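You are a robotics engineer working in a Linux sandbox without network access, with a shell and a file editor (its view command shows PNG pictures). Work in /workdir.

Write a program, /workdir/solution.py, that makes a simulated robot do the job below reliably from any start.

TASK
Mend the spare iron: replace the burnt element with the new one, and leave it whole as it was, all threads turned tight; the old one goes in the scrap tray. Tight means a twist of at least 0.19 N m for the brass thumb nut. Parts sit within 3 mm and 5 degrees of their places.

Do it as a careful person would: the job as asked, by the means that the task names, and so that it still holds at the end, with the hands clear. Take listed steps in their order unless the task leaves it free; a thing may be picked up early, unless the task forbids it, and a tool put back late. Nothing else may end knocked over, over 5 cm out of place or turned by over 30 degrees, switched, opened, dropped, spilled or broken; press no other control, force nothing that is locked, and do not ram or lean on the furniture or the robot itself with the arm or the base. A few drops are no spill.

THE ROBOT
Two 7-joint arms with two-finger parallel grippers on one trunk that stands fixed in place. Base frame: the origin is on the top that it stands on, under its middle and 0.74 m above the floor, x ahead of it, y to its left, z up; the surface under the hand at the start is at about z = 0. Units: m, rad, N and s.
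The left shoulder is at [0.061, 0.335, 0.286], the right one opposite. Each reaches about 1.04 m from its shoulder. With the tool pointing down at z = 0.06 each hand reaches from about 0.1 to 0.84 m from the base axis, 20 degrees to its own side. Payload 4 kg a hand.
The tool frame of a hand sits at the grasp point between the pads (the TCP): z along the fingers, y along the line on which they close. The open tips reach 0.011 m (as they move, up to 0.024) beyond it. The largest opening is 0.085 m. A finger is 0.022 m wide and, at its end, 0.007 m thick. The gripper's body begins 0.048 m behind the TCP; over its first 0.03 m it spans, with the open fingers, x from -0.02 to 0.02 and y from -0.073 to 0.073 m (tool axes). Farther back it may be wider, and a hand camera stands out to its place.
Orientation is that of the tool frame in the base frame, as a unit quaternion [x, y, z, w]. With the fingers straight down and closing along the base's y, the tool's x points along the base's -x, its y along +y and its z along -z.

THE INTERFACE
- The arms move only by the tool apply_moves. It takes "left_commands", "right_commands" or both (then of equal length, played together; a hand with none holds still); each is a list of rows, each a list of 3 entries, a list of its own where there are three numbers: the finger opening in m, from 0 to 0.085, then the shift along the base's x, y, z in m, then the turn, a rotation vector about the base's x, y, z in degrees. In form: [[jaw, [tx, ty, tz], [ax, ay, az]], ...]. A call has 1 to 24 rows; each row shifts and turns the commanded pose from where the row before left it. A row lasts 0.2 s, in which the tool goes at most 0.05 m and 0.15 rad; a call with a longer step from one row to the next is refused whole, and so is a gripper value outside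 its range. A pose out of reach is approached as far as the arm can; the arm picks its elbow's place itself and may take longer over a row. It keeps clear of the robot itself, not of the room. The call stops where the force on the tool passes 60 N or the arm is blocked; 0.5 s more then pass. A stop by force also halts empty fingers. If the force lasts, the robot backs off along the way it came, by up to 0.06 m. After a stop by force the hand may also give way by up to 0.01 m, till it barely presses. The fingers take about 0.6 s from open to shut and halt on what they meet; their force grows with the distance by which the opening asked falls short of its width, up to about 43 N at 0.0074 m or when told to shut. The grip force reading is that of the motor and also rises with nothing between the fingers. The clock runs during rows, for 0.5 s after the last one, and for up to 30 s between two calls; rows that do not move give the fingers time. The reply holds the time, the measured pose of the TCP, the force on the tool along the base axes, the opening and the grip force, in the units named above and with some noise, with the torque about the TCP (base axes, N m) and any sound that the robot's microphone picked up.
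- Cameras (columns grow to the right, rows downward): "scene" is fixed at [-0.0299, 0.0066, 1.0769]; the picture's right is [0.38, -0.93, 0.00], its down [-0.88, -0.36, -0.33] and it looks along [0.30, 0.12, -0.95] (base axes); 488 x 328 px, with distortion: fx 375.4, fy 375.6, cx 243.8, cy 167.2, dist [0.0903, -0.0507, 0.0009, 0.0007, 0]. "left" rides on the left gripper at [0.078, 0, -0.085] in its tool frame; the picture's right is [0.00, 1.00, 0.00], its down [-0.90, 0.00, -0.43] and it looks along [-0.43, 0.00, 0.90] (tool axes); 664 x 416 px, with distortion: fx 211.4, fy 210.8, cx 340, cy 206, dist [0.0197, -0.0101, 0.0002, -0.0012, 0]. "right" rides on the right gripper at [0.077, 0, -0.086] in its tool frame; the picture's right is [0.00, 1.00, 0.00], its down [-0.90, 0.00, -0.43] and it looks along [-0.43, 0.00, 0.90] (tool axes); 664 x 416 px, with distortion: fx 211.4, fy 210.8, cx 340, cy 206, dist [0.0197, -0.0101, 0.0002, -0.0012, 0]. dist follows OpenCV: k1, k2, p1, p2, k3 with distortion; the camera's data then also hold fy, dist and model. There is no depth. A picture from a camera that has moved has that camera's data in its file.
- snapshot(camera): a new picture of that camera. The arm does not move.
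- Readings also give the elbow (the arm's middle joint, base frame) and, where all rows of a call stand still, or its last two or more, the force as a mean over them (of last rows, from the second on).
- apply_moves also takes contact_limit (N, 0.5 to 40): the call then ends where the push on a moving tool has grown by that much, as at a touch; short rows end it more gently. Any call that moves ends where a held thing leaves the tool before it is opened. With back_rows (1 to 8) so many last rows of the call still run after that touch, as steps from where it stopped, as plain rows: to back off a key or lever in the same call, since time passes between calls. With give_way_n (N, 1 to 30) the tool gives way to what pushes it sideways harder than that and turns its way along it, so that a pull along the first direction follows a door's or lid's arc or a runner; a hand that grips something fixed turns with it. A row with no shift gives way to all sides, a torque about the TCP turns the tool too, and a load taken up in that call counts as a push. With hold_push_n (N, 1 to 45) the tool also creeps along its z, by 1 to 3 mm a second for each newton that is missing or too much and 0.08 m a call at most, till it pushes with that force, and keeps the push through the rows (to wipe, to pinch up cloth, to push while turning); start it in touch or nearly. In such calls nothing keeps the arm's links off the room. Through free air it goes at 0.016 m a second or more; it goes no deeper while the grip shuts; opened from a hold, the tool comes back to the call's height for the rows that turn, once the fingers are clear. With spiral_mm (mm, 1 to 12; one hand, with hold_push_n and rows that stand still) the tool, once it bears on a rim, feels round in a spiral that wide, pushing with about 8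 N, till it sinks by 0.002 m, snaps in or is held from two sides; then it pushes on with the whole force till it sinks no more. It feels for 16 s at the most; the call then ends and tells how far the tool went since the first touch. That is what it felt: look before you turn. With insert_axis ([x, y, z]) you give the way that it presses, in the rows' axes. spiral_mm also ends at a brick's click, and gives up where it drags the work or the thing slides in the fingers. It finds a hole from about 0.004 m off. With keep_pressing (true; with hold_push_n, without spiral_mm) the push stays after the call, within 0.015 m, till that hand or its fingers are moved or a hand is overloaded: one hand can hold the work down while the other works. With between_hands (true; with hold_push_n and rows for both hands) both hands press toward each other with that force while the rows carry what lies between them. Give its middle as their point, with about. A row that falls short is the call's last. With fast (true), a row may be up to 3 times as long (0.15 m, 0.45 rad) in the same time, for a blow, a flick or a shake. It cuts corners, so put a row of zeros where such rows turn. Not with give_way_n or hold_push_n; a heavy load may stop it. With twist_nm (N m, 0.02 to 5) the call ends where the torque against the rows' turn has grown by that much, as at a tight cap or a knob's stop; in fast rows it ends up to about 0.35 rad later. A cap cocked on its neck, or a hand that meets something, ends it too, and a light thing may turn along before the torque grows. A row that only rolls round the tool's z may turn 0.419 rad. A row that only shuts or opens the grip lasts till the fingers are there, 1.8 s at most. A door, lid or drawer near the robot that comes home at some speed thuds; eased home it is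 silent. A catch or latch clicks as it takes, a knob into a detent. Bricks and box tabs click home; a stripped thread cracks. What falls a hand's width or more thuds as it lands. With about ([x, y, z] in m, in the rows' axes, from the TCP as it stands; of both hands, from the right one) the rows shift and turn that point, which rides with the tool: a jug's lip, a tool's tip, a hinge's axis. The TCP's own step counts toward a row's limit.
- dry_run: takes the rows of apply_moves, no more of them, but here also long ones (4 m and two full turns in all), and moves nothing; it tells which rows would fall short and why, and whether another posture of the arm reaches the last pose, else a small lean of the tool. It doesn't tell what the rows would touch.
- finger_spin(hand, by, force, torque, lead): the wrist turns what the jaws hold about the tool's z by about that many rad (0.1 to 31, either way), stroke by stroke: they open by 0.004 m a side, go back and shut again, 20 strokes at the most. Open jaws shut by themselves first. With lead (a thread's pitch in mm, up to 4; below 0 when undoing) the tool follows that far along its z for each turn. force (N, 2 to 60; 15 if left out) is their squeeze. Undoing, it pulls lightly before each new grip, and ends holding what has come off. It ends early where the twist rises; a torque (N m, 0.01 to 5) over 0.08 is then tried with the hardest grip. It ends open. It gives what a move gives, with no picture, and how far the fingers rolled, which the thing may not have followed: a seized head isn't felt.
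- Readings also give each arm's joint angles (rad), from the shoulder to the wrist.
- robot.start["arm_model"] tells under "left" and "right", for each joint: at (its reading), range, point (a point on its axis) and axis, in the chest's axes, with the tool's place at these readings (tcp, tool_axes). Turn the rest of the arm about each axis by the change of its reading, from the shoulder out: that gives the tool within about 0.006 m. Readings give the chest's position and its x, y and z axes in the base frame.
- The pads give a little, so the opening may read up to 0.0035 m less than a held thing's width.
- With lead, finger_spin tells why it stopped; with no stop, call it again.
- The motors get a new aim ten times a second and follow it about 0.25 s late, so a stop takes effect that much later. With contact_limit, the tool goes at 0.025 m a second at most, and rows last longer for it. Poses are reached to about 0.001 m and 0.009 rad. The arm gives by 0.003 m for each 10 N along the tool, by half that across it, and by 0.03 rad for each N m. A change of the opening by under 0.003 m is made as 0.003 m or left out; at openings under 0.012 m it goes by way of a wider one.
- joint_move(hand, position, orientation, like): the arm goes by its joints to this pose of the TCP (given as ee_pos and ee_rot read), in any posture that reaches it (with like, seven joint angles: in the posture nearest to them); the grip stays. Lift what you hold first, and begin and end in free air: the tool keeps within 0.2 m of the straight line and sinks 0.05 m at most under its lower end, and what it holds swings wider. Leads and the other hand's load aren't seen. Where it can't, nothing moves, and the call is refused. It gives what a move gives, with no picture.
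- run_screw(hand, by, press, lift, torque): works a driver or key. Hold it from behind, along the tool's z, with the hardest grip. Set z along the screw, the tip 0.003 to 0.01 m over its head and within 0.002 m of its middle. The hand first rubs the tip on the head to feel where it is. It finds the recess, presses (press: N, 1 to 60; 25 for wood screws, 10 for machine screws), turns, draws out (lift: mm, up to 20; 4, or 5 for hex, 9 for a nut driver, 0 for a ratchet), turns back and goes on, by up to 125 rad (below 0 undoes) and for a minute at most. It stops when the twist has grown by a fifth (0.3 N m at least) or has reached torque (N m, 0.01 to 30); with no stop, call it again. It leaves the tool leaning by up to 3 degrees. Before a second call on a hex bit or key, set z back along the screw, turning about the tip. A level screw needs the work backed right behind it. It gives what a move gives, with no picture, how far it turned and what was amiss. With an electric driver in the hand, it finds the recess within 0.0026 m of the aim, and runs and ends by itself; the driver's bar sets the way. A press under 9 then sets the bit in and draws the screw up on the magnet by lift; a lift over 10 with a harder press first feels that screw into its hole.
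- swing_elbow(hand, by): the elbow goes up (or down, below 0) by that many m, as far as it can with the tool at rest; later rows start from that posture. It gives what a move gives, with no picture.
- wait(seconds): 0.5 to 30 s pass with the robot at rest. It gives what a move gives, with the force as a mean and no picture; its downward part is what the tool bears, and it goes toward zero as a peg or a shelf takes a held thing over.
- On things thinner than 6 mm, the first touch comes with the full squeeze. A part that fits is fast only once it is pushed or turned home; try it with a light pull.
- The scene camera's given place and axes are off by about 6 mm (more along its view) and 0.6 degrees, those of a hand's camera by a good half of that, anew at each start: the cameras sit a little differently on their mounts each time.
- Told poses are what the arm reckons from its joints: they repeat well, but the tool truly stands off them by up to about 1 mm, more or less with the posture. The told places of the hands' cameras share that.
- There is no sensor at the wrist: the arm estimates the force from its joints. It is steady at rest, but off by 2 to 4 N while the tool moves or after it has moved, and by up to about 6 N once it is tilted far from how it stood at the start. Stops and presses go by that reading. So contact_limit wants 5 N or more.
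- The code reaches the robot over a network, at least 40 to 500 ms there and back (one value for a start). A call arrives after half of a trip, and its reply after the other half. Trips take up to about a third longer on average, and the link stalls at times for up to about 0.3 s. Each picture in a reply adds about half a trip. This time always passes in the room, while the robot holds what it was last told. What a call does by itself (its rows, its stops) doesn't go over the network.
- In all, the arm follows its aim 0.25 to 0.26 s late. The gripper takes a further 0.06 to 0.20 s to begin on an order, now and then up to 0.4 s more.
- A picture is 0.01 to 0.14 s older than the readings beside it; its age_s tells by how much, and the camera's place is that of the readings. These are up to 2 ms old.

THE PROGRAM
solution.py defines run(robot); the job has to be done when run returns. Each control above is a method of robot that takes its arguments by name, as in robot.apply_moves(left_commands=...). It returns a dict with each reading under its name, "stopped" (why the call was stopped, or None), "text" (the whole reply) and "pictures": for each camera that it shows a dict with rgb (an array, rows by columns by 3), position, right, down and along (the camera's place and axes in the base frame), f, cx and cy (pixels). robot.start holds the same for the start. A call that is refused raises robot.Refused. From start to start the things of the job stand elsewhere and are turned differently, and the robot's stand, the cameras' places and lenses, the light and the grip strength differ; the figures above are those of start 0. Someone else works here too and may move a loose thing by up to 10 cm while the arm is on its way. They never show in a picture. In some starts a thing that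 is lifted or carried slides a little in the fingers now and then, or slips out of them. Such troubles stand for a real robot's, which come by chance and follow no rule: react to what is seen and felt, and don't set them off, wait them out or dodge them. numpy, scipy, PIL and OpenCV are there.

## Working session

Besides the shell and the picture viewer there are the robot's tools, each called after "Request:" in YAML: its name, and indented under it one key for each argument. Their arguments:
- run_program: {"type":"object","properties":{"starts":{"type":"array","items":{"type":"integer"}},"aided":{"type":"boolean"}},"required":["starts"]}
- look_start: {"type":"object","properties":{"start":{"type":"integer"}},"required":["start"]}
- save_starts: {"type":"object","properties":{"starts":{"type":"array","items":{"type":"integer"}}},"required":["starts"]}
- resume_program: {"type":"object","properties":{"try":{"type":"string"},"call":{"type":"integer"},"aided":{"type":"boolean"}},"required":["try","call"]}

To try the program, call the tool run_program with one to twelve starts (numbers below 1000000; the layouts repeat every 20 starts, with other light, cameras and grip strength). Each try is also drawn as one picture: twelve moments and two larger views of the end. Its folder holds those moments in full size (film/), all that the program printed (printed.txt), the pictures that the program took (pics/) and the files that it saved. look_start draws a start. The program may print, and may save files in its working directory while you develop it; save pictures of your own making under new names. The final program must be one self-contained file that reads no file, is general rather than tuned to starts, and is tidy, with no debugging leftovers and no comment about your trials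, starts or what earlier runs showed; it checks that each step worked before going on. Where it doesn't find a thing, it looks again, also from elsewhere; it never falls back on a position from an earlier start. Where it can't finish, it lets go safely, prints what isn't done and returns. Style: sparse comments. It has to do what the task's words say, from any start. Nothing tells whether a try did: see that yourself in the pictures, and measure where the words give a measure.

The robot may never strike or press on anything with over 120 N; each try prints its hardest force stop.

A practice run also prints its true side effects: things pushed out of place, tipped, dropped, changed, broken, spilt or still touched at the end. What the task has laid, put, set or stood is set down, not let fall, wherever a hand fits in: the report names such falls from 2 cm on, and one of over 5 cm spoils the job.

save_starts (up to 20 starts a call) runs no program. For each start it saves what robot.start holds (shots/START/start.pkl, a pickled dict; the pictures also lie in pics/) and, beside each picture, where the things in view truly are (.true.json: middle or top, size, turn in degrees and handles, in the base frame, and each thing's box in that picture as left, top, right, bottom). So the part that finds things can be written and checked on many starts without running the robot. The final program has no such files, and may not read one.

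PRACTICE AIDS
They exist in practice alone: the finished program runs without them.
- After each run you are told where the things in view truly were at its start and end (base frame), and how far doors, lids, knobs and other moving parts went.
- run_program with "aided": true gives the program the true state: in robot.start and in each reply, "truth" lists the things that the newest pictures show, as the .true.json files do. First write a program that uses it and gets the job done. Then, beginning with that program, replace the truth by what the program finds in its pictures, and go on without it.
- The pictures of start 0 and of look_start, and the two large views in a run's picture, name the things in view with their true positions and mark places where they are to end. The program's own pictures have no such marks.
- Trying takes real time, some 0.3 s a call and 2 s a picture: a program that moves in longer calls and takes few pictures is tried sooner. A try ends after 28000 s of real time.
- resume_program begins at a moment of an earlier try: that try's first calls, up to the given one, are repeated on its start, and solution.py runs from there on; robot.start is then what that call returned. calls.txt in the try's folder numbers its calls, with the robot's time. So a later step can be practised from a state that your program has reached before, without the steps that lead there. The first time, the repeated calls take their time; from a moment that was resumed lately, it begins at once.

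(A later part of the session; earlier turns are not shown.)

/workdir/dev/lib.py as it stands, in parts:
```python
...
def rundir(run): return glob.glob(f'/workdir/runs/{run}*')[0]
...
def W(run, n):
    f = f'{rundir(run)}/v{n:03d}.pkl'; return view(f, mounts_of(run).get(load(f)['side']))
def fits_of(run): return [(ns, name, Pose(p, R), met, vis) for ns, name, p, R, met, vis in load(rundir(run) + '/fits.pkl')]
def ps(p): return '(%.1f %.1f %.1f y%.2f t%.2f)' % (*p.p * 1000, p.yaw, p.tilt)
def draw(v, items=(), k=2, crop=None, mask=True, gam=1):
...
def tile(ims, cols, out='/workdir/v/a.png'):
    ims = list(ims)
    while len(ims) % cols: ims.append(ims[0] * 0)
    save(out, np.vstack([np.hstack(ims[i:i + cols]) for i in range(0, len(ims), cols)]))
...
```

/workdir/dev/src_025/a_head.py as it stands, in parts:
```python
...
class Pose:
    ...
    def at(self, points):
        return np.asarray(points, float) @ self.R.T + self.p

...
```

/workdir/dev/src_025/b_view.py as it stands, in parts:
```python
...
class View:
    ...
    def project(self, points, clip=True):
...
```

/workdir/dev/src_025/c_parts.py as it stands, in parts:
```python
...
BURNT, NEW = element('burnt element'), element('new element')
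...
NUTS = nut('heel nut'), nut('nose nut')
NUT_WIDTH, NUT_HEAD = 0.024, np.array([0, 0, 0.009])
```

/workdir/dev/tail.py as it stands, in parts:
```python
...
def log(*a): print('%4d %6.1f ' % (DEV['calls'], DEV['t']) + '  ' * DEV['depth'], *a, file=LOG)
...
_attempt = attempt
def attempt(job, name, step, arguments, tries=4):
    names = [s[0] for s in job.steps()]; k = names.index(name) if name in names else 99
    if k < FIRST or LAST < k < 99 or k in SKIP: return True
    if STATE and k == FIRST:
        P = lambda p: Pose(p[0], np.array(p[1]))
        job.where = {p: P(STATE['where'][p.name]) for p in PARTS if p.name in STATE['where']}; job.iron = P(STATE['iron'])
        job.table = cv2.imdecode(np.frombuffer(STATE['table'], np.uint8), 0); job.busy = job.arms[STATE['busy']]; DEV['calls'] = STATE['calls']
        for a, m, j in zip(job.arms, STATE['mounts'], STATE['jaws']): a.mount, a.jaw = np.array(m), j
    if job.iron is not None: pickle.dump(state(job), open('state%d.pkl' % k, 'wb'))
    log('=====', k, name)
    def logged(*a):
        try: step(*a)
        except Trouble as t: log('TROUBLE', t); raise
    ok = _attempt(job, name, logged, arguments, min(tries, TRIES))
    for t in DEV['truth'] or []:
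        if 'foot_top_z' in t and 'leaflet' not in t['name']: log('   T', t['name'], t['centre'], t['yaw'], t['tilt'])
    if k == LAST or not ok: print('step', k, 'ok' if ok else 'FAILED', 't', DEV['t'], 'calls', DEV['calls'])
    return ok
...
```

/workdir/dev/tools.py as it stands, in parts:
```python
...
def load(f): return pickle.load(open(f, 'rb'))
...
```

```bash
cd /workdir && sed -i 's/def attempt(job, name, step, arguments, tries=4):/def attempt(job, name, step, arguments, tries=7):/' dev/tail.py && cat > dev/lg.sh <<'EOF'
#!/bin/bash
# lg.sh RUN FROM_CALL TO_CALL [width]: brief log
awk -v a=$2 -v b=$3 '$1>=a && $1<=b' /workdir/runs/$1/log.txt | grep -v " go (\| look [0-9]\|swing_elbow\|   T " | sed 's/  */ /g' | cut -c1-${4:-170}
EOF
chmod +x dev/lg.sh; grep -n "DROP\|TROUBLE" runs/026_start8/log.txt | cut -c1-150; dev/lg.sh 026_start8 205 270 | head -70; tail -12 runs/026_start8/log.txt | cut -c1-120
```

```text
257: 215  444.2  TROUBLE the burnt element slipped
285: 240  507.7  DROP burnt element (225.0 79.5 84.1 y-86.01 t0.31)
286: 242  510.1  TROUBLE the burnt element slipped
 205 421.0 settle [v48] scrap tray (231.7 228.0 -1.4 y94.54 t0.01) d [ 1.1 0.3 -0.4] [0. 0.01 0.12] met 1.00 vis 0.59
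 205 421.0 plan burnt element [(239.6 129.3 4.0 y94.54 t0.00) (223.9 326.7 4.0 y-85.46 t0.00)] [0 180] range(-20, 31, 5) -> [right (37.0 0.0 29.0 y-0.00 t180.00) (223.9 3
 205 421.0 take right burnt element (37.0 0.0 29.0 y-0.00 t180.00)
 205 421.0 route left 0.180 226 of 300 rows 21 cost 0.120
 210 435.1 settle [v49] burnt element (228.0 -27.5 21.2 y-89.96 t0.03) d [ 0.8 -1.1 1. ] [-0. -0.03 0.05] met 0.85 vis 0.76
 211 439.0 feel right (228.0 -64.5 50.2 y-89.96 t180.00) -> 0.0000
 212 439.0 settle [v50] burnt element (228.3 -27.5 21.6 y-89.95 t0.04) d [0. 0.3 0.3] [0.02 0.04 0.01] met 0.85 vis 0.53
 213 440.9 lift right
 214 442.5 feel right (228.0 -64.5 65.3 y-89.97 t179.97) 20 -> 0.0000
 215 444.2 !! apply_moves {} stopped in row 5 (right hand): the held thing left the tool; the commanded pose is now the measured one
 215 444.2 TROUBLE the burnt element slipped
 215 444.2 free_hands 
 215 444.2 give_up_load right
 217 447.7 search burnt element
 217 447.7 look_round [ 0.2287 -0.1267 0. ] 0.2000
 218 453.3 route left 0.180 226 of 300 rows 40 cost 0.072
 225 474.4 settle [v51 v52 v53] burnt element (227.0 -26.2 21.2 y-89.87 t0.26) d [-0. 0. 0.] [ 0. 0. -0.] met 0.76 vis 0.81
 225 474.4 make_out burnt element [v51 v52 v53] -> True
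 227 479.9 settle [v54] scrap tray (231.6 227.8 -1.3 y94.57 t0.01) d [-0.2 0.2 0.1] [-0. 0. 0.03] met 1.00 vis 0.59
 227 479.9 plan burnt element [(239.5 129.1 4.0 y94.57 t0.00) (223.7 326.5 4.0 y-85.43 t0.00)] [0 180] range(-20, 31, 5) -> [right (37.0 0.0 29.0 y-0.00 t180.00) (223.7 3
 227 479.9 take right burnt element (37.0 0.0 29.0 y-0.00 t180.00)
 227 479.9 route left 0.180 226 of 300 rows 21 cost 0.120
 233 495.6 settle [v55] burnt element (228.5 -26.6 21.6 y-89.85 t0.00) d [0.4 1.5 0.2] [0. 0. 0.02] met 0.87 vis 0.74
 234 499.5 feel right (228.6 -63.6 50.6 y-89.85 t180.00) -> 0.0000
 235 499.5 settle [v56] burnt element (228.4 -26.7 21.7 y-89.88 t0.03) d [ 0.1 -0.1 0.1] [ 0. 0.03 -0.03] met 0.85 vis 0.53
 236 501.9 lift right
 237 503.5 feel right (228.6 -63.6 65.6 y-89.88 t179.97) 20 -> 0.0000
 239 505.5 settle [v57] burnt element (228.8 -26.5 82.0 y-89.90 t0.51) d [ 0.5 0.1 -0.4] [-0. -0.42 0.01] met 0.83 vis 0.31
 239 505.5 route right 0.115 0 of 1 rows 11 cost 0.000
 240 507.7 DROP burnt element (225.0 79.5 84.1 y-86.01 t0.31)
 242 510.1 TROUBLE the burnt element slipped
 242 510.1 free_hands 
 242 510.1 give_up_load right
 244 512.9 search burnt element
 244 512.9 look_round [ 0.2322 -0.0199 0. ] 0.2000
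 251 530.0 settle [v58 v59 v60] burnt element (222.3 87.1 13.9 y-86.79 t14.44) d [0.2 0.2 0.2] [0. 0. 0.] met 0.42 vis 0.77
 251 530.0 settle [v58 v59 v60] burnt element (221.1 84.7 10.7 y-85.90 t16.03) d [ 1.7 -1.4 -3.3] [-0.83 -1.87 1.14] met 0.46 vis 0.77
 251 530.0 make_out burnt element [v58 v59 v60] -> False
 251 530.0 settle [v60] burnt element (216.4 -74.3 -0.1 y-82.07 t0.01) d [-11.1 0.8 -0.1] [-0. -0.01 1.93] met 0.33 vis 0.80
 251 530.0 settle [v60] burnt element (216.4 -80.9 -2.1 y-81.68 t7.41) d [-4.6 0.2 -2.1] [7.28 1.42 2.39] met 0.38 vis 0.86
 251 530.0 settle [v60] burnt element (256.0 -227.5 -0.1 y111.29 t0.00) d [-5.1 -5.3 -0.1] [-0. -0. -0.71] met 0.31 vis 0.80
 251 530.0 settle [v60] burnt element (257.0 -231.2 -2.9 y111.43 t2.81) d [-8.9 -4.9 -2.9] [-2.81 -0.12 -0.57] met 0.36 vis 0.77
 251 530.0 settle [v60] burnt element (215.6 -108.1 0.1 y-73.81 t0.00) d [3.4 9.5 0.1] [ 0. -0. -1.81] met 0.32 vis 0.86
 251 530.0 settle [v60] burnt element (215.6 -106.8 -7.9 y-74.88 t1.10) d [ 2.1 9.9 -7.9] [ 0.66 -0.88 -2.88] met 0.32 vis 0.86
 251 530.0 settle [v60] burnt element (316.5 144.1 -0.1 y-176.29 t0.00) d [ 0.6 6.7 -0.1] [-0. 0. -4.29] met 0.25 vis 0.74
 251 530.0 settle [v60] burnt element (174.9 141.6 -0.2 y-2.10 t0.01) d [ 4.8 1.5 -0.2] [-0. 0.01 -2.1 ] met 0.25 vis 0.73
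 251 530.0 settle [v59] burnt element (516.6 -212.5 -0.6 y-88.23 t0.01) d [-4.7 -6.9 -0.6] [-0. 0.01 -0.23] met 0.23 vis 0.70
 251 530.0 pick_out burnt element [v58 v59 v60] -> False
 254 542.3 settle [v61] burnt element (37.7 560.7 -0.6 y-67.63 t0.01) d [ 4.1 -0.9 -0.6] [-0. -0.01 0.37] met 0.32 vis 0.57
 254 542.3 settle [v61] burnt element (36.6 564.2 -2.6 y-67.98 t2.94) d [ 0.5 -0.6 -2.6] [-2.36 -1.75 0.05] met 0.37 vis 0.58
 254 542.3 settle [v61] burnt element (130.5 427.0 0.1 y134.32 t0.02) d [ 1.2 -4. 0.1] [-0. 0.02 2.32] met 0.23 vis 0.75
 254 542.3 settle [v61] burnt element (247.7 -84.4 -0.2 y-98.13 t0.01) d [-2.1 0.1 -0.2] [0. 0.01 1.87] met 0.27 vis 0.80
 254 542.3 settle [v61] burnt element (239.9 -81.0 -7.3 y-98.11 t17.61) d [-4. -8.2 -7.3] [-17.61 -0.32 1.88] met 0.39 vis 0.86
 254 542.3 settle [v61] burnt element (190.5 -240.2 -0.1 y64.26 t0.00) d [ 0.2 5.8 -0.1] [-0. -0. 0.26] met 0.27 vis 0.77
 254 542.3 settle [v61] burnt element (187.9 -247.1 -0.1 y64.05 t6.91) d [-7.1 5.1 -0.1] [6.78 1.33 0.12] met 0.39 vis 0.82
 254 542.3 settle [v60] burnt element (316.3 144.2 0.1 y-176.31 t0.01) d [-2.2 7. 0.1] [-0. 0.01 -4.31] met 0.25 vis 0.74
 254 542.3 settle [v60] burnt element (315.8 147.1 0.7 y-173.93 t3.18) d [-2.2 4.1 0.7] [-2.96 1.15 -1.95] met 0.27 vis 0.74
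 254 542.3 settle [v60] burnt element (167.1 139.8 0.1 y-0.54 t0.00) d [ 0. -0.3 0.1] [-0. -0. -0.54] met 0.23 vis 0.74
 254 542.3 pick_out burnt element [v58 v59 v60 v61] -> False
 256 547.1 settle [v61] burnt element (38.3 559.2 -0.2 y-67.80 t0.00) d [ 9.6 0.8 -0.2] [ 0. -0. 0.2] met 0.30 vis 0.57
 256 547.1 settle [v61] burnt element (35.4 566.8 -3.8 y-67.95 t2.89) d [ 1.5 0.9 -3.8] [-2.39 -1.63 0.08] met 0.36 vis 0.58
 256 547.1 settle [v61] burnt element (130.5 427.0 0.1 y134.32 t0.02) d [ 1.2 -4. 0.1] [-0. 0.02 2.32] met 0.23 vis 0.75
 256 547.1 settle [v60] burnt element (490.3 45.8 -0.1 y15.22 t0.00) d [-1.8 -0.5 -0.1] [ 0. -0. -0.78] met 0.31 vis 0.74
 256 547.1 settle [v60] burnt element (491.6 40.7 -2.5 y20.71 t3.48) d [-2. -5.7 -2.5] [3.27 1.19 4.73] met 0.32 vis 0.76
 256 547.1 settle [v60] burnt element (315.7 143.5 0.5 y-177.66 t0.01) d [-7.8 1. 0.5] [-0. 0.01 -1.66] met 0.23 vis 0.74
 256 547.1 settle [v61] burnt element (237.9 -68.1 -0.4 y-95.92 t0.01) d [-17.4 -1.3 -0.4] [-0. 0. 0.08] met 0.35 vis 0.78
 256 547.1 settle [v61] burnt element (236.5 -79.5 -3.8 y-97.34 t2.42) d [-5.9 -1.5 -3.8] [ 2.27 0.85 -1.32] met 0.34 vis 0.77
 256 547.1 settle [v61] burnt element (191.0 -239.3 0.0 y64.14 t0.00) d [-4.1 3.1 0. ] [-0. -0. 0.14] met 0.28 vis 0.77
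 256 547.1 settle [v61] burnt element (189.6 -244.6 -5.8 y65.15 t4.41) d [-9.6 2.1 -5.8] [ 0.02 -4.41 1.15] met 0.33 vis 0.74
 256 547.1 pick_out burnt element [v58 v59 v60 v61 v62] -> False
 296  682.2     T brass thumb nut [0.179, -0.255, 0.016] 105.0 0
 296  682.2     T burnt element [0.234, -0.003, 0.068] -78.0 32
 296  682.2     T scrap tray [0.233, 0.227, 0.014] -85.0 0
 296  682.2  ===== 99 take the hands away
 296  682.2  free_hands 
 297  686.2     T new element [0.273, -0.459, 0.012] -43.0 0
 297  686.2     T pressure plate [0.375, -0.261, 0.013] -90.0 0
 297  686.2     T iron cover [0.385, -0.003, 0.05] -90.0 0
 297  686.2     T brass thumb nut [0.279, -0.255, 0.016] 104.0 0
 297  686.2     T brass thumb nut [0.179, -0.255, 0.016] 105.0 0
 297  686.2     T burnt element [0.234, -0.003, 0.068] -78.0 32
 297  686.2     T scrap tray [0.233, 0.227, 0.014] -85.0 0
```

```bash
cd /workdir && python - <<'EOF'
exec(open('dev/lib.py').read())
f=[x for x in fits_of('026_start8') if x[0]==[58,59,60]][-1]
tile([draw(W('026_start8',n),[(BURNT.shape,f[2])],1,gam=.8) for n in (58,59,60)]+[draw(W('026_start15',n),[],1,gam=.8) for n in (41,42,43)],3)
EOF
grep -n "DROP" -A22 runs/026_start15/log.txt | cut -c1-170 | grep -v " go ("
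```

```text
193: 179  325.7      DROP cover (332.4 113.4 85.9 y-89.50 t0.85)
194- 181  328.1  TROUBLE the cover slipped
195- 181  328.1  free_hands 
196- 181  328.1    give_up_load left
197- 183  330.4  search cover
198- 183  330.4    look_round [0.3337 0.0123 0.    ] 0.2000
199- 184  331.8      route left 0.180 226 of 300 rows 38 cost 0.466
200- 187  340.7      look 40 left (333.8 12.2 212.3 y15.74 t179.89) w 0.0851 F [-0.1 -0.6  0.4]
201- 187  340.7      route left 0.180 254 of 300 rows 53 cost 0.132
202- 191  353.4      look 41 left (333.4 12.1 213.5 y130.87 t179.89) w 0.0851 F [ 0.3 -1.1  0.6]
203- 191  353.4      route left 0.180 249 of 300 rows 28 cost 0.130
204- 194  360.5      look 42 left (333.6 13.2 212.9 y-114.34 t179.84) w 0.0851 F [-1.2  0.1 -1. ]
205- 194  360.5      settle [v40 v41 v42] cover (353.2 117.6 48.7 y-160.39 t84.05) d [-3.5  6.9 -0.1] [ 0.02 -0.01 -4.7 ] met 0.38 vis 0.64
206- 194  360.5      settle [v40 v41 v42] cover (353.7 117.2 45.5 y-160.96 t83.54) d [-3.6 10.2 -0. ] [ 0.53 -0.01 -6.05] met 0.38 vis 0.64
207- 194  360.5    make_out cover [v40 v41 v42] -> False
208- 194  360.5      settle [v41] cover (438.0 117.2 -0.1 y-86.50 t0.01) d [ 0.7 -4.1 -0.1] [ 0.   -0.01  1.5 ] met 0.27 vis 0.48
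209- 194  360.5      settle [v41] cover (443.3 123.0 -2.4 y-89.92 t7.88) d [-4.8  1.3 -2.4] [-5.47 -5.67 -1.65] met 0.34 vis 0.49
210- 194  360.5      settle [v41] cover (445.6 11.3 0.0 y82.60 t0.00) d [ 0.1 -4.5  0. ] [ 0.  -0.  -1.4] met 0.21 vis 0.58
211- 194  360.5      settle [v42] cover (472.6 -57.3 -0.0 y107.19 t0.00) d [-7.5  0.7 -0. ] [-0.    0.   -0.81] met 0.26 vis 0.58
212- 194  360.5      settle [v42] cover (469.1 -51.4 -9.9 y106.11 t8.58) d [-0.9  2.3 -9.9] [-7.74 -3.7  -1.63] met 0.34 vis 0.65
213- 194  360.5      settle [v41] cover (448.6 -18.2 -0.1 y98.31 t0.00) d [ 0.3  1.7 -0.1] [-0.    0.    2.31] met 0.23 vis 0.66
214- 194  360.5      settle [v41] cover (450.6 163.3 0.1 y-98.37 t0.00) d [-0.5 -6.9  0.1] [ 0.   -0.    1.63] met 0.22 vis 0.46
215- 194  360.5      settle [v40] cover (359.8 511.0 -0.5 y-4.80 t0.01) d [25.  -8.3 -0.5] [-0.01 -0.01  3.2 ] met 0.31 vis 0.47
```

View /workdir/v/a.png

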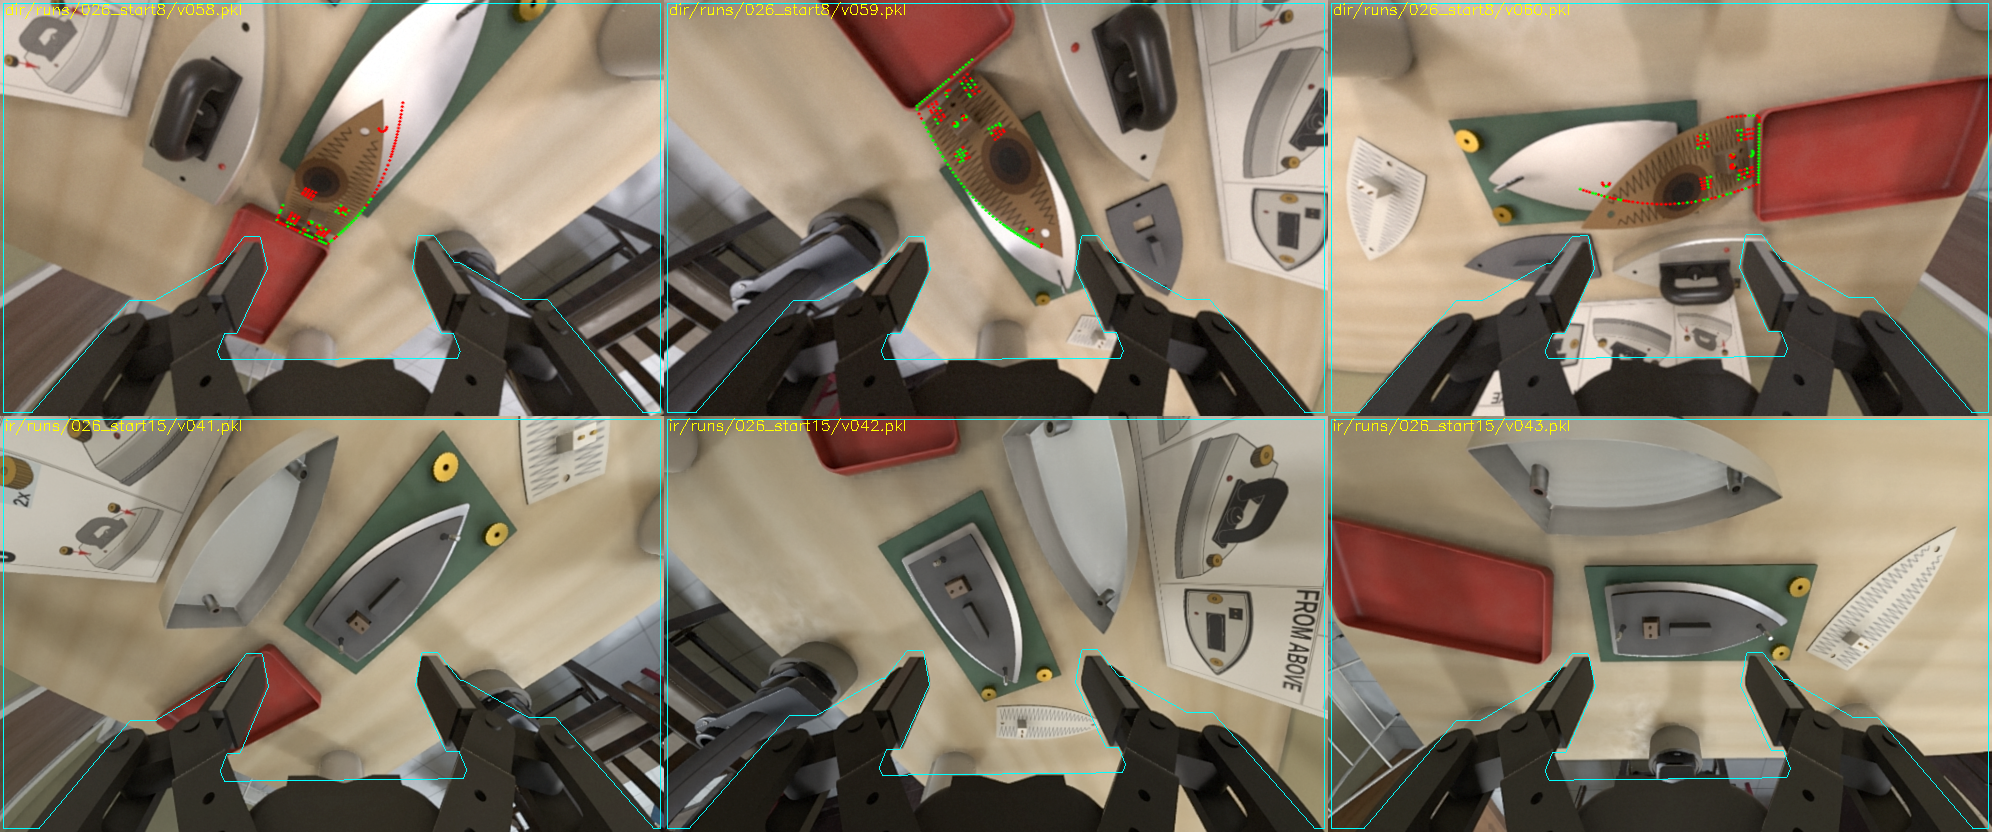

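```bash
cd /workdir && for s in 19 0 3 7; do echo "== $s"; grep -B7 -A1 "out of reach, appr" runs/026_start$s/log.txt | grep -v "settle\|swing" | sed 's/  */ /g' | cut -c1-260 | head -14; done
```

```text
== 19
 232 398.4 make_out burnt element [v53 v54 v55] -> True
 234 409.1 route left 0.180 122 of 123 rows 29 cost 0.003
 237 416.9 look 56 left (372.9 322.9 198.9 y179.66 t179.64) w 0.0851 F [ 0.8 -0.8 1.4]
 237 416.9 plan burnt element [(245.2 227.7 4.0 y80.71 t0.00) (277.2 423.1 4.0 y-99.29 t0.00)] [0 180] range(-20, 31, 5) -> [right (45.5 0.0 31.3 y-0.00 t150.00) (277.2 423.1 4.0 y-99.29 t0.00)]
 237 416.9 take right burnt element (45.5 0.0 31.3 y-0.00 t150.00)
 237 416.9 route left 0.180 97 of 98 rows 22 cost 0.000
 242 432.9 !! apply_moves {} right hand out of reach, approached as far as the arm can: row 3 (row 3: joint 6 at its end (1 is at the shoulder); short by 0.031 m and 0.0 rad)
 242 432.9 TROUBLE the right arm was stopped: it fell short
 242 432.9 free_hands 
 244 435.1 !! apply_moves {} right hand out of reach, approached as far as the arm can: row 2 (row 2: joint 6 at its end (1 is at the shoulder); short by 0.006 m and 0.0 rad)
 244 435.1 free_hands 
 246 436.8 !! apply_moves {} right hand out of reach, approached as far as the arm can: row 1 (row 1: joint 6 at its end (1 is at the shoulder); short by 0.009 m and 0.017 rad)
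 246 436.8 T new element [0.322, -0.356, 0.012] 17.0 0
--
== 0
 354 734.3 feel right (414.2 -80.1 23.7 y-180.00 t119.97) -> 0.0000
 354 734.3 release right
 356 737.3 search heel nut
 356 737.3 look_round [ 0.43 -0.0806 0. ] 0.2000
 359 744.1 look 84 right (429.2 -80.8 199.6 y98.92 t179.64) w 0.0848 F [-0.4 1.6 0.9]
 362 751.6 look 85 right (429.9 -80.1 200.1 y-146.03 t179.77) w 0.0848 F [0.7 0.3 0.9]
 363 755.0 !! apply_moves {} right hand out of reach, approached as far as the arm can: row 11 (row 11: joint 6, 7 at its end (1 is at the shoulder); short by 0.002 m and 0.122 rad)
 363 755.0 TROUBLE the right arm was stopped: it fell short
== 3
 288 596.7 feel right (414.8 -80.0 23.5 y-180.00 t119.99) -> 0.0000
 288 596.7 release right
 290 599.7 search heel nut
 290 599.7 look_round [ 0.43 -0.0806 0. ] 0.2000
 293 605.7 look 72 right (430.9 -80.5 200.8 y99.01 t179.49) w 0.0853 F [-1.8 -1. -0.7]
 296 612.5 look 73 right (429.9 -80.2 200.0 y-146.03 t179.89) w 0.0853 F [-0.4 -0.2 -1.1]
 297 615.9 !! apply_moves {} right hand out of reach, approached as far as the arm can: row 11 (row 11: joint 6, 7 at its end (1 is at the shoulder); short by 0.001 m and 0.122 rad)
 297 615.9 TROUBLE the right arm was stopped: it fell short
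== 7
 131 316.9 free_spot right (420.0 -105.2 17.3 y179.91 t90.09) (14.7 -14.7 21.0 y-45.00 t119.91) -> (415.0 -585.2 17.3 y179.91 t90.09)
 131 316.9 set_down right (415.0 -585.2 17.3 y179.91 t90.09)
 131 316.9 route right 0.168 238 of 239 rows 21 cost 0.000
 133 327.3 go (401.0 -584.6 63.5 y180.00 t120.00) err (0.6 -0.6 0.3 a0.2) F [0. 1. 0.]
 134 327.3 look 33 right (401.6 -585.2 63.8 y-179.90 t120.10) w 0.0249 F [0.1 0.7 0.5]
 135 328.6 go (400.7 -584.6 60.7 y-179.96 t119.99) err (-0.1 0.2 -0.1 a0.2) F [-0. 1. 1.]
 136 330.7 !! apply_moves {'contact_limit': 8} right hand out of reach, approached as far as the arm can: row 7 (row 7: joint 6, 7 at its end (1 is at the shoulder); short by 0.005 m and 0.0 rad)
 138 333.1 !! apply_moves {'contact_limit': 8} right hand out of reach, approached as far as the arm can: row 4 (row 4: joint 6, 7 at its end (1 is at the shoulder); short by 0.005 m and 0.017 rad)
 138 333.1 feel right (400.7 -584.6 22.7 y-179.96 t119.99) -> 0.0000
 138 333.1 release right
 140 335.3 !! apply_moves {} right hand out of reach, approached as far as the arm can: row 1 (row 1: joint 6, 7 at its end (1 is at the shoulder); short by 0.01 m and 0.0 rad)
 140 335.3 TROUBLE the right arm was stopped: it fell short
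```

```bash
cd /workdir && python - <<'EOF'
exec(open('dev/lib.py').read())
for run,ns in (('026_start7',range(26,42)),('026_start0',range(74,86)),('026_start19',range(56,58))):
    for n in ns:
        try: d=load(f'{rundir(run)}/v{n:03d}.pkl')
        except: continue
        print(run[4:],n,d['side'],ps(Pose(d['p'],d['R'])),np.degrees(d['q']).round(0))
m=load('shots/0/start.pkl')['arm_model']['right']
for k in ('at','point','axis','tcp','tool_axes'): print(k,m[k])
EOF
```

```text
start7 26 right (290.7 45.0 108.6 y-6.65 t179.84) [ 42.  34. -24. 103.  19.  46.  98.]
start7 27 right (267.0 44.0 189.6 y126.10 t179.89) [  83.   25.   30.  101.  -14.   58. -101.]
start7 28 right (267.2 43.1 189.2 y-118.66 t179.77) [ 62.  23.   1. 101.  -1.  56.   1.]
start7 29 right (267.4 43.5 147.9 y-4.13 t179.66) [ 43.  29. -26. 103.  16.  51. 101.]
start7 30 right (298.6 42.2 129.1 y176.44 t149.95) [ 50.  43.  13.  85. -29.  78. -30.]
start7 31 right (274.8 44.3 85.8 y176.44 t150.09) [ 52.  46.  13.  91. -32.  70. -27.]
start7 32 right (274.5 43.8 104.8 y176.44 t150.09) [ 52.  44.  13.  90. -31.  72. -28.]
start7 33 right (401.6 -585.2 63.8 y-179.90 t120.10) [ -34.   74.   57.  141. -111.  117.  175.]
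start7 34 right (229.7 21.8 199.2 y-179.77 t179.89) [ 89.  19.  32. 107. -12.  57. -51.]
start7 35 right (466.7 -587.4 79.6 y179.88 t149.26) [-17.  58.  16.  65.   1.  86.  29.]
start7 36 right (418.0 -582.2 199.5 y29.80 t179.89) [ -16.   25.   27.   98.  -12.   60. -103.]
start7 37 right (417.7 -582.5 200.1 y144.72 t179.77) [-34.  23.   1.  98.  -0.  59.   0.]
start7 38 right (417.9 -582.2 200.3 y-99.98 t179.54) [-54.  26. -27.  97.  14.  60. 103.]
start7 39 right (422.4 -583.3 84.2 y30.38 t179.64) [-18.  36.  26. 105. -22.  44. -94.]
start7 40 right (422.8 -583.5 85.0 y144.98 t179.84) [-34.  34.   1. 105.  -1.  41.   1.]
start7 41 right (423.0 -583.3 85.4 y-99.82 t179.89) [-51.  37. -23. 104.  21.  43.  97.]
start0 74 right (500.3 -245.9 199.4 y76.19 t179.77) [  20.   25.   13.   96.   -6.   60. -109.]
start0 75 right (499.9 -245.7 199.8 y-169.22 t179.74) [  1.  26. -13.  95.   6.  60.  -6.]
start0 76 right (500.0 -245.5 199.9 y-54.10 t180.00) [ -2.  26. -19.  95.  10.  60. 106.]
start0 77 right (504.3 -239.0 85.2 y76.60 t179.84) [ 34.  39.  34. 104. -29.  47. -89.]
start0 78 right (504.3 -239.2 85.0 y-168.29 t179.89) [ 17.  35.   9. 103.  -8.  42.   7.]
start0 79 right (504.0 -238.2 84.6 y-53.39 t179.89) [  1.  37. -16. 102.  14.  43. 102.]
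start0 80 right (533.1 -209.1 71.1 y-135.71 t150.06) [25. 59.  7. 63.  6. 86. 23.]
start0 81 right (516.2 -225.9 28.7 y-135.17 t149.97) [24. 60.  7. 70.  7. 77. 23.]
start0 82 right (516.0 -225.9 67.2 y-135.17 t149.97) [24. 56.  7. 70.  7. 81. 23.]
start0 83 right (414.1 -80.2 64.3 y179.80 t120.00) [ 80.  56.  12. 140. -61. -57. -22.]
start0 84 right (429.2 -80.8 199.6 y98.92 t179.64) [  27.   25.  -10.   95. -175.  -60.   61.]
start0 85 right (429.9 -80.1 200.1 y-146.03 t179.77) [  19.   26.  -21.   95. -169.  -60.  170.]
start19 56 left (372.9 322.9 198.9 y179.66 t179.64) [  4.   9.   3. 119.  -0.  52.  -1.]
start19 57 right (278.5 -27.8 200.8 y179.89 t179.84) [ 54.  16.   0. 109.   0.  55. -54.]
at [0.33598, 0.44872, -0.38903, 1.40866, 0.17104, 1.31685, 2.40978]
point [[0.06, -0.33, -0.1283], [0.0618, -0.3351, 0.0], [0.15, -0.311, 0.1896], [0.2322, -0.2761, 0.3802], [0.3782, -0.1362, 0.329], [0.4543, -0.0675, 0.3024], [0.4542, -0.0673, 0.135]]
axis [[0.0, 0.0, 1.0], [-0.3297, 0.9441, 0.0], [-0.4096, -0.143, -0.901], [-0.6277, 0.7609, 0.1645], [-0.7195, -0.6477, 0.2508], [-0.6691, 0.7432, -0.0003], [-0.0005, -0.0001, 1.0]]
tcp [0.4543, -0.0673, -0.0071]
tool_axes [[-1.0, -0.0013, -0.0005], [-0.0013, 1.0, 0.0001], [0.0005, 0.0001, -1.0]]
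```

```bash
cd /workdir && grep -n "DROP\|TROUBLE\|=====" runs/026_start5/log.txt | cut -c1-130; dev/lg.sh 026_start5 185 520 200 | grep "plan_nut\|inspect\|set_down\|take \|lift\|TROUBLE\|DROP\|!!" | cut -c1-165 | head -70
```

```text
1:   0    0.0  ===== 0 look over the bench
30:  19   52.0  ===== 1 take the heel nut off
105:  95  184.2  ===== 2 take the nose nut off
161: 159  302.6      DROP nose nut (260.1 -77.7 85.3 y-132.35 t0.17)
162: 161  305.0  TROUBLE the nose nut slipped
198: 195  374.3      DROP nose nut (294.7 -98.8 92.8 y-74.92 t179.94)
199: 197  376.7  TROUBLE the nose nut slipped
436: 450  910.7  TROUBLE the nose nut could not be picked up
585: 584 1171.0  ===== 3 take the cover off
619: 602 1194.7  ===== 4 take the pressure plate off
645: 620 1218.3  TROUBLE something lies where the pressure plate was to go
683: 650 1266.8        DROP pressure plate (506.6 481.9 17.9 y-89.18 t0.16)
684: 652 1268.8  TROUBLE the pressure plate slipped
727: 680 1312.8  ===== 5 put the burnt element in the scrap tray
744: 696 1344.8  TROUBLE the burnt element slipped
798: 737 1411.0  ===== 6 fit the new element
852: 769 1447.2  ===== 7 fit the pressure plate
912: 804 1492.8  ===== 8 fit the cover
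966: 838 1527.0  ===== 9 screw the heel nut on tight
1045: 915 1674.1  ===== 10 screw the nose nut on tight
1125: 994 1840.2  ===== 99 take the hands away
 191 368.1 lift left
 194 371.7 set_down left (420.0 -106.2 14.4 y15.00 t179.89)
 195 374.3 DROP nose nut (294.7 -98.8 92.8 y-74.92 t179.94)
 197 376.7 TROUBLE the nose nut slipped
 216 417.7 inspect nose nut [v47 v48 v49] [ 0.2986 -0.0989 0.005 ] -> True
 216 417.7 plan_nut nose nut left -> [left (-6.9 0.0 -9.0 y180.00 t30.00)]
 216 417.7 take left nose nut (-6.9 0.0 -9.0 y180.00 t30.00)
 245 479.2 inspect nose nut [v55 v56 v57] [ 0.2971 -0.0974 0.005 ] -> True
 245 479.2 plan_nut nose nut left -> [left (-6.9 0.0 -9.0 y180.00 t30.00)]
 245 479.2 take left nose nut (-6.9 0.0 -9.0 y180.00 t30.00)
 276 541.9 inspect nose nut [v64 v65 v66] [ 0.2986 -0.0989 0.005 ] -> True
 276 541.9 plan_nut nose nut left -> [left (-6.9 0.0 -9.0 y180.00 t30.00)]
 276 541.9 take left nose nut (-6.9 0.0 -9.0 y180.00 t30.00)
 305 603.8 inspect nose nut [v72 v73 v74] [ 0.2986 -0.0989 0.005 ] -> True
 305 603.8 plan_nut nose nut left -> [left (-6.9 0.0 -9.0 y180.00 t30.00)]
 305 603.8 take left nose nut (-6.9 0.0 -9.0 y180.00 t30.00)
 334 666.0 inspect nose nut [v80 v81 v82] [ 0.2986 -0.0989 0.005 ] -> True
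 334 666.0 plan_nut nose nut left -> [left (-6.9 0.0 -9.0 y180.00 t30.00)]
 334 666.0 take left nose nut (-6.9 0.0 -9.0 y180.00 t30.00)
 363 727.3 inspect nose nut [v88 v89 v90] [ 0.2986 -0.0974 0.005 ] -> True
 363 727.3 plan_nut nose nut left -> [left (-6.9 0.0 -9.0 y180.00 t30.00)]
 363 727.3 take left nose nut (-6.9 0.0 -9.0 y180.00 t30.00)
 392 788.4 inspect nose nut [v96 v97 v98] [ 0.2986 -0.0974 0.005 ] -> True
 392 788.4 plan_nut nose nut left -> [left (-6.9 0.0 -9.0 y180.00 t30.00)]
 392 788.4 take left nose nut (-6.9 0.0 -9.0 y180.00 t30.00)
 421 849.2 inspect nose nut [v104 v105 v106] [ 0.2971 -0.0974 0.005 ] -> True
 421 849.2 plan_nut nose nut left -> [left (-6.9 0.0 -9.0 y180.00 t30.00)]
 421 849.2 take left nose nut (-6.9 0.0 -9.0 y180.00 t30.00)
 450 910.7 inspect nose nut [v112 v113 v114] [ 0.2971 -0.0974 0.005 ] -> True
 450 910.7 TROUBLE the nose nut could not be picked up
 453 916.5 plan_nut nose nut left -> [left (-6.9 0.0 -9.0 y180.00 t30.00)]
 453 916.5 take left nose nut (-6.9 0.0 -9.0 y180.00 t30.00)
 482 973.2 inspect nose nut [v121 v122 v123] [ 0.2971 -0.0974 0.005 ] -> True
 482 973.2 plan_nut nose nut left -> [left (-6.9 0.0 -9.0 y180.00 t30.00)]
 482 973.2 take left nose nut (-6.9 0.0 -9.0 y180.00 t30.00)
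 493 995.6 lift left
 496 999.3 set_down left (500.0 342.4 17.9 y45.09 t90.12)
```

```bash
cd /workdir && awk '$1>=197 && $1<=226' runs/026_start5/log.txt | sed 's/  */ /g' | grep -v "go (\|route\|swing" | cut -c1-175; awk '$1>=602 && $1<=655' runs/026_start5/log.txt | sed 's/  */ /g' | grep -v "go (\|route\|swing\|look " | cut -c1-150 | head -40; python - <<'EOF'
exec(open('dev/lib.py').read())
print([(t['name'],t['centre'],t['yaw'],t['tilt']) for t in W('026_start5',50).truth if 'nut' in t['name'] and 'centre' in t])
def nutcrop(run,n,k=5,h=40):
    f=[x for x in fits_of(run) if n in x[0]][-1]; v=W(run,n); u,w=v.project(f[2].at(NUT_HEAD)).round().astype(int); u=np.clip(u,h,664-h); w=np.clip(w,h,416-h)
    return draw(v,[(NUTS[0].shape,f[2])],k,(u-h,w-h,u+h,w+h),gam=.8)
tile([nutcrop('026_start5',n) for n in (47,48,49,50)],4)
EOF
```

```text
 197 376.7 TROUBLE the nose nut slipped
 197 376.7 free_hands 
 197 376.7 give_up_load left
 199 379.6 search nose nut
 199 379.6 look_round [ 0.2945 -0.0988 0. ] 0.2000
 202 384.7 look 44 left (294.8 -98.5 199.5 y3.67 t179.84) w 0.0850 F [ 0. 0.3 -0.5]
 204 389.1 look 45 left (294.3 -98.3 199.9 y118.82 t179.89) w 0.0850 F [-0.5 -1.1 -1.2]
 206 394.3 look 46 left (292.8 -99.2 199.6 y-126.61 t179.84) w 0.0850 F [-1.3 -1.6 -0.8]
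 206 394.3 look_round [ 0.2986 -0.0989 0.005 ] 0.0800
 210 405.1 look 47 left (299.0 -98.8 101.0 y4.01 t179.84) w 0.0850 F [-0.4 -0.4 0.1]
 213 410.9 look 48 left (298.8 -99.1 84.9 y118.92 t179.89) w 0.0850 F [ 0.5 -1. 0.5]
 216 417.7 look 49 left (298.7 -99.7 94.3 y-126.10 t179.84) w 0.0850 F [-0.4 0.6 -2.6]
 216 417.7 settle [v47 v48 v49] nose nut (302.0 -101.5 27.2 y143.94 t149.32) d [ 0. -0. -0.] [-0. -0. -0.] met 0.86 vis 0.56
 216 417.7 inspect nose nut [v47 v48 v49] [ 0.2986 -0.0989 0.005 ] -> True
 216 417.7 spot_nut nose nut [v44 v45 v46] -> True
 216 417.7 plan_nut nose nut left -> [left (-6.9 0.0 -9.0 y180.00 t30.00)]
 216 417.7 take left nose nut (-6.9 0.0 -9.0 y180.00 t30.00)
 222 434.0 look 50 left (301.4 -100.6 88.3 y-36.11 t179.08) w 0.0363 F [-0.7 0.6 -1.2]
 222 434.0 settle [v50] nose nut (301.8 -101.3 28.3 y143.94 t149.32) d [-0.8 -0. -0.8] [-0. 0. -0.] met 0.66 vis 0.55
 223 437.4 feel left (300.7 -100.5 39.5 y-36.06 t179.32) -> 0.0000
 224 437.4 look 51 left (300.4 -100.6 39.1 y-36.11 t179.08) w 0.0363 F [-0.8 -0.1 0.5]
 224 437.4 settle [v51] nose nut (302.1 -101.1 27.8 y143.94 t149.32) d [ 0.4 -0.4 0.4] [ 0. 0. -0.] met 0.58 vis 0.54
 225 439.6 search nose nut
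 225 439.6 look_round [ 0.3018 -0.1013 0. ] 0.2000
 602 1194.7 settle [v154] cover (443.2 245.3 0.2 y-89.95 t0.03) d [0.4 0.2 0.2] [-0. 0.03 -0.05] met 0.89 vis 0.66
 602 1194.7 T new element [0.298, -0.265, 0.012] 122.0 0
 602 1194.7 T pressure plate [0.279, 0.022, 0.036] -90.0 0
 602 1194.7 T iron cover [0.444, 0.145, 0.05] -90.0 0
 602 1194.7 T brass thumb nut [0.329, -0.105, 0.016] 74.0 0
 602 1194.7 T brass thumb nut [0.228, -0.106, 0.016] -106.0 0
 602 1194.7 T burnt element [0.279, 0.022, 0.033] -90.0 0
 602 1194.7 T soleplate [0.279, 0.02, 0.038] -90.0 0
 602 1194.7 T rubber service mat [0.279, 0.019, 0.005] -90.0 0
 602 1194.7 T scrap tray [0.294, 0.345, 0.014] -89.0 0
 602 1194.7 ===== 4 take the pressure plate off
 602 1194.7 plan pressure plate [(423.5 -14.3 0.0 y-89.90 t0.00)] -> [left (88.0 0.0 36.0 y-0.00 t180.00) (423.5 -14.3 0.0 y-89.90 t0.00)]
 602 1194.7 take left pressure plate (88.0 0.0 36.0 y-0.00 t180.00)
 606 1199.5 settle [v155] pressure plate (277.6 120.5 23.6 y-89.78 t0.01) d [-0.1 -0.7 0.4] [-0. 0.01 0.12] met 0.85 vis 0.68
 607 1202.9 feel left (277.9 32.5 59.5 y-89.78 t180.00) -> 0.0000
 608 1202.9 settle [v156] pressure plate (277.6 120.5 23.9 y-89.63 t0.04) d [0. 0.1 0.3] [-0.01 -0.04 0.15] met 0.78 vis 0.68
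 609 1204.4 lift left
 610 1205.8 feel left (277.8 32.5 74.4 y-89.76 t179.95) 20 -> 0.0000
 611 1205.8 element_clings left -> False
 613 1208.0 settle [v158] pressure plate (277.0 121.1 83.3 y-89.67 t0.14) d [-0.7 -1.2 0.6] [0. 0.13 0. ] met 0.82 vis 0.48
 613 1208.0 put_aside left
 613 1208.0 free_spot left (423.5 -14.3 0.0 y-89.90 t0.00) -> (423.5 -14.3 0.0 y-89.90 t0.00)
 613 1208.0 set_down left (423.5 -14.3 0.0 y-89.90 t0.00)
 616 1212.1 settle [v159] pressure plate (424.9 -15.0 39.7 y-90.24 t0.09) d [0.4 0.9 0.4] [ 0.01 0.1 -0.08] met 0.91 vis 0.56
 618 1216.1 !! apply_moves {'contact_limit': 8} stopped in row 10 (left hand): the force on the tool changed by as much as was asked; the commanded po
 620 1218.3 !! apply_moves {'contact_limit': 8} stopped in row 3 (left hand): the force on the tool changed by as much as was asked; the commanded pos
 620 1218.3 feel left (424.1 -102.4 34.3 y-89.82 t179.78) -> 0.0055
 620 1218.3 TROUBLE something lies where the pressure plate was to go
 620 1218.3 free_hands 
 621 1219.9 put_aside left
 621 1219.9 free_spot left (423.5 -14.3 0.0 y-89.90 t0.00) -> (533.6 431.9 0.0 y-134.90 t0.00)
 621 1219.9 set_down left (533.6 431.9 0.0 y-134.90 t0.00)
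 625 1230.8 settle [v160] pressure plate (533.1 430.8 35.0 y-134.57 t0.38) d [ 0.9 0.6 -4.6] [ 0. -0.35 0.12] met 0.84 vis 0.60
 627 1234.6 feel left (471.5 370.1 38.4 y-134.93 t179.87) -> 0.0000
 627 1234.6 release left
 630 1237.2 settle [v161] pressure plate (534.1 431.9 -0.2 y-135.06 t0.01) d [-0.4 0.3 -0.2] [-0. 0.01 -0.17] met 0.91 vis 0.66
 632 1240.4 find_iron 
 635 1245.7 settle [v162] sole (275.9 120.6 20.2 y-89.52 t0.00) d [-0.2 -2.3 0. ] [-0. 0. 0.38] met 0.97 vis 0.60
 635 1245.7 settle [v162] mat (278.9 18.3 0.4 y90.09 t0.07) d [-0.4 -1.6 0.5] [ 0.06 -0.03 -0.35] met 0.91 vis 1.00
 635 1245.7 plan pressure plate [(422.1 -13.1 0.0 y-89.52 t0.00)] -> [left (88.0 0.0 36.0 y-0.00 t180.00) (422.1 -13.1 0.0 y-89.52 t0.00)]
[('brass thumb nut', [0.329, -0.105, 0.016], 75.0, 0), ('brass thumb nut', [0.3, -0.099, 0.021], 121.0, 149)]
```

View /workdir/v/a.png

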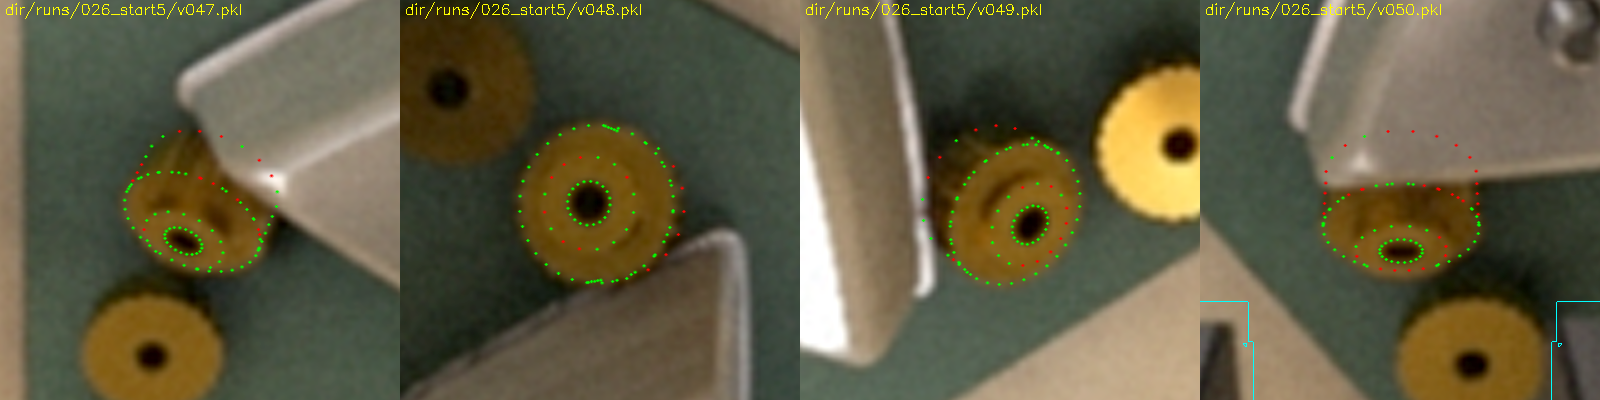

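```bash
cd /workdir && for f in runs/02[3456]*/log.txt; do grep -B4 "left the tool" $f | grep -v "route\|swing\|look \|put_aside\|free_spot" | sed 's/  */ /g' | cut -c1-105 | tail -n 20 | awk -v f=$f '{a[NR]=$0} /left the tool/{print substr(f,6,12) " | " a[NR-1] " | " $1,$2,$4,$5,$6,$7,$8,$9,$10,$11}'; done; grep -h -A6 "left the tool" runs/026_start{9,10}/log.txt | grep look_round; grep -B12 "left the tool" runs/026_start{9,10}/log.txt | grep " lift"
```

```text
023_start7/l |  309 579.6 sight_iron left | 310 581.4 apply_moves {} stopped in row 5 (left hand):
024_start13/ |  336 544.4 set_down right (426.3 -59.2 0.0 y-89.97 t0.00) | 337 546.7 apply_moves {} stopped in row 7 (right hand):
024_start14/ |  80 174.1 feel left (280.5 123.1 111.7 y-88.14 t0.08) 20 -> 0.0000 | 81 175.5 apply_moves {} stopped in row 4 (left hand):
024_start14/ |  217 435.6 set_down left (230.8 -106.0 9.0 y180.00 t0.00) | 218 439.0 apply_moves {} stopped in row 12 (left hand):
025_start3/l |  254 495.9 feel left (283.0 137.6 66.0 y-89.88 t175.03) 20 -> 0.0000 | 255 497.6 apply_moves {} stopped in row 6 (left hand):
026_start10/ |  344 756.1 element_clings left -> False | 345 758.1 apply_moves {} stopped in row 4 (left hand):
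026_start5/l |  695 1340.5 settle [v178] burnt element (276.6 121.9 81.5 y-89.78 t0.12) d [-0.1 0.1 -0.5] [-0. -0.12 0.0 | 696 1344.8 apply_moves {} stopped in row 18 (right hand):
026_start8/l |  214 442.5 feel right (228.0 -64.5 65.3 y-89.97 t179.97) 20 -> 0.0000 | 215 444.2 apply_moves {} stopped in row 5 (right hand):
026_start9/l |  227 458.0 set_down left (430.5 96.5 0.0 y-90.14 t0.00) | 228 460.6 apply_moves {} stopped in row 6 (left hand):
 230  462.9    look_round [ 0.43   -0.0065  0.    ] 0.2000
 347  761.8    look_round [ 0.2795 -0.0218  0.    ] 0.2000
runs/026_start9/log.txt- 224  454.4  lift left
runs/026_start10/log.txt- 342  754.4  lift left
```

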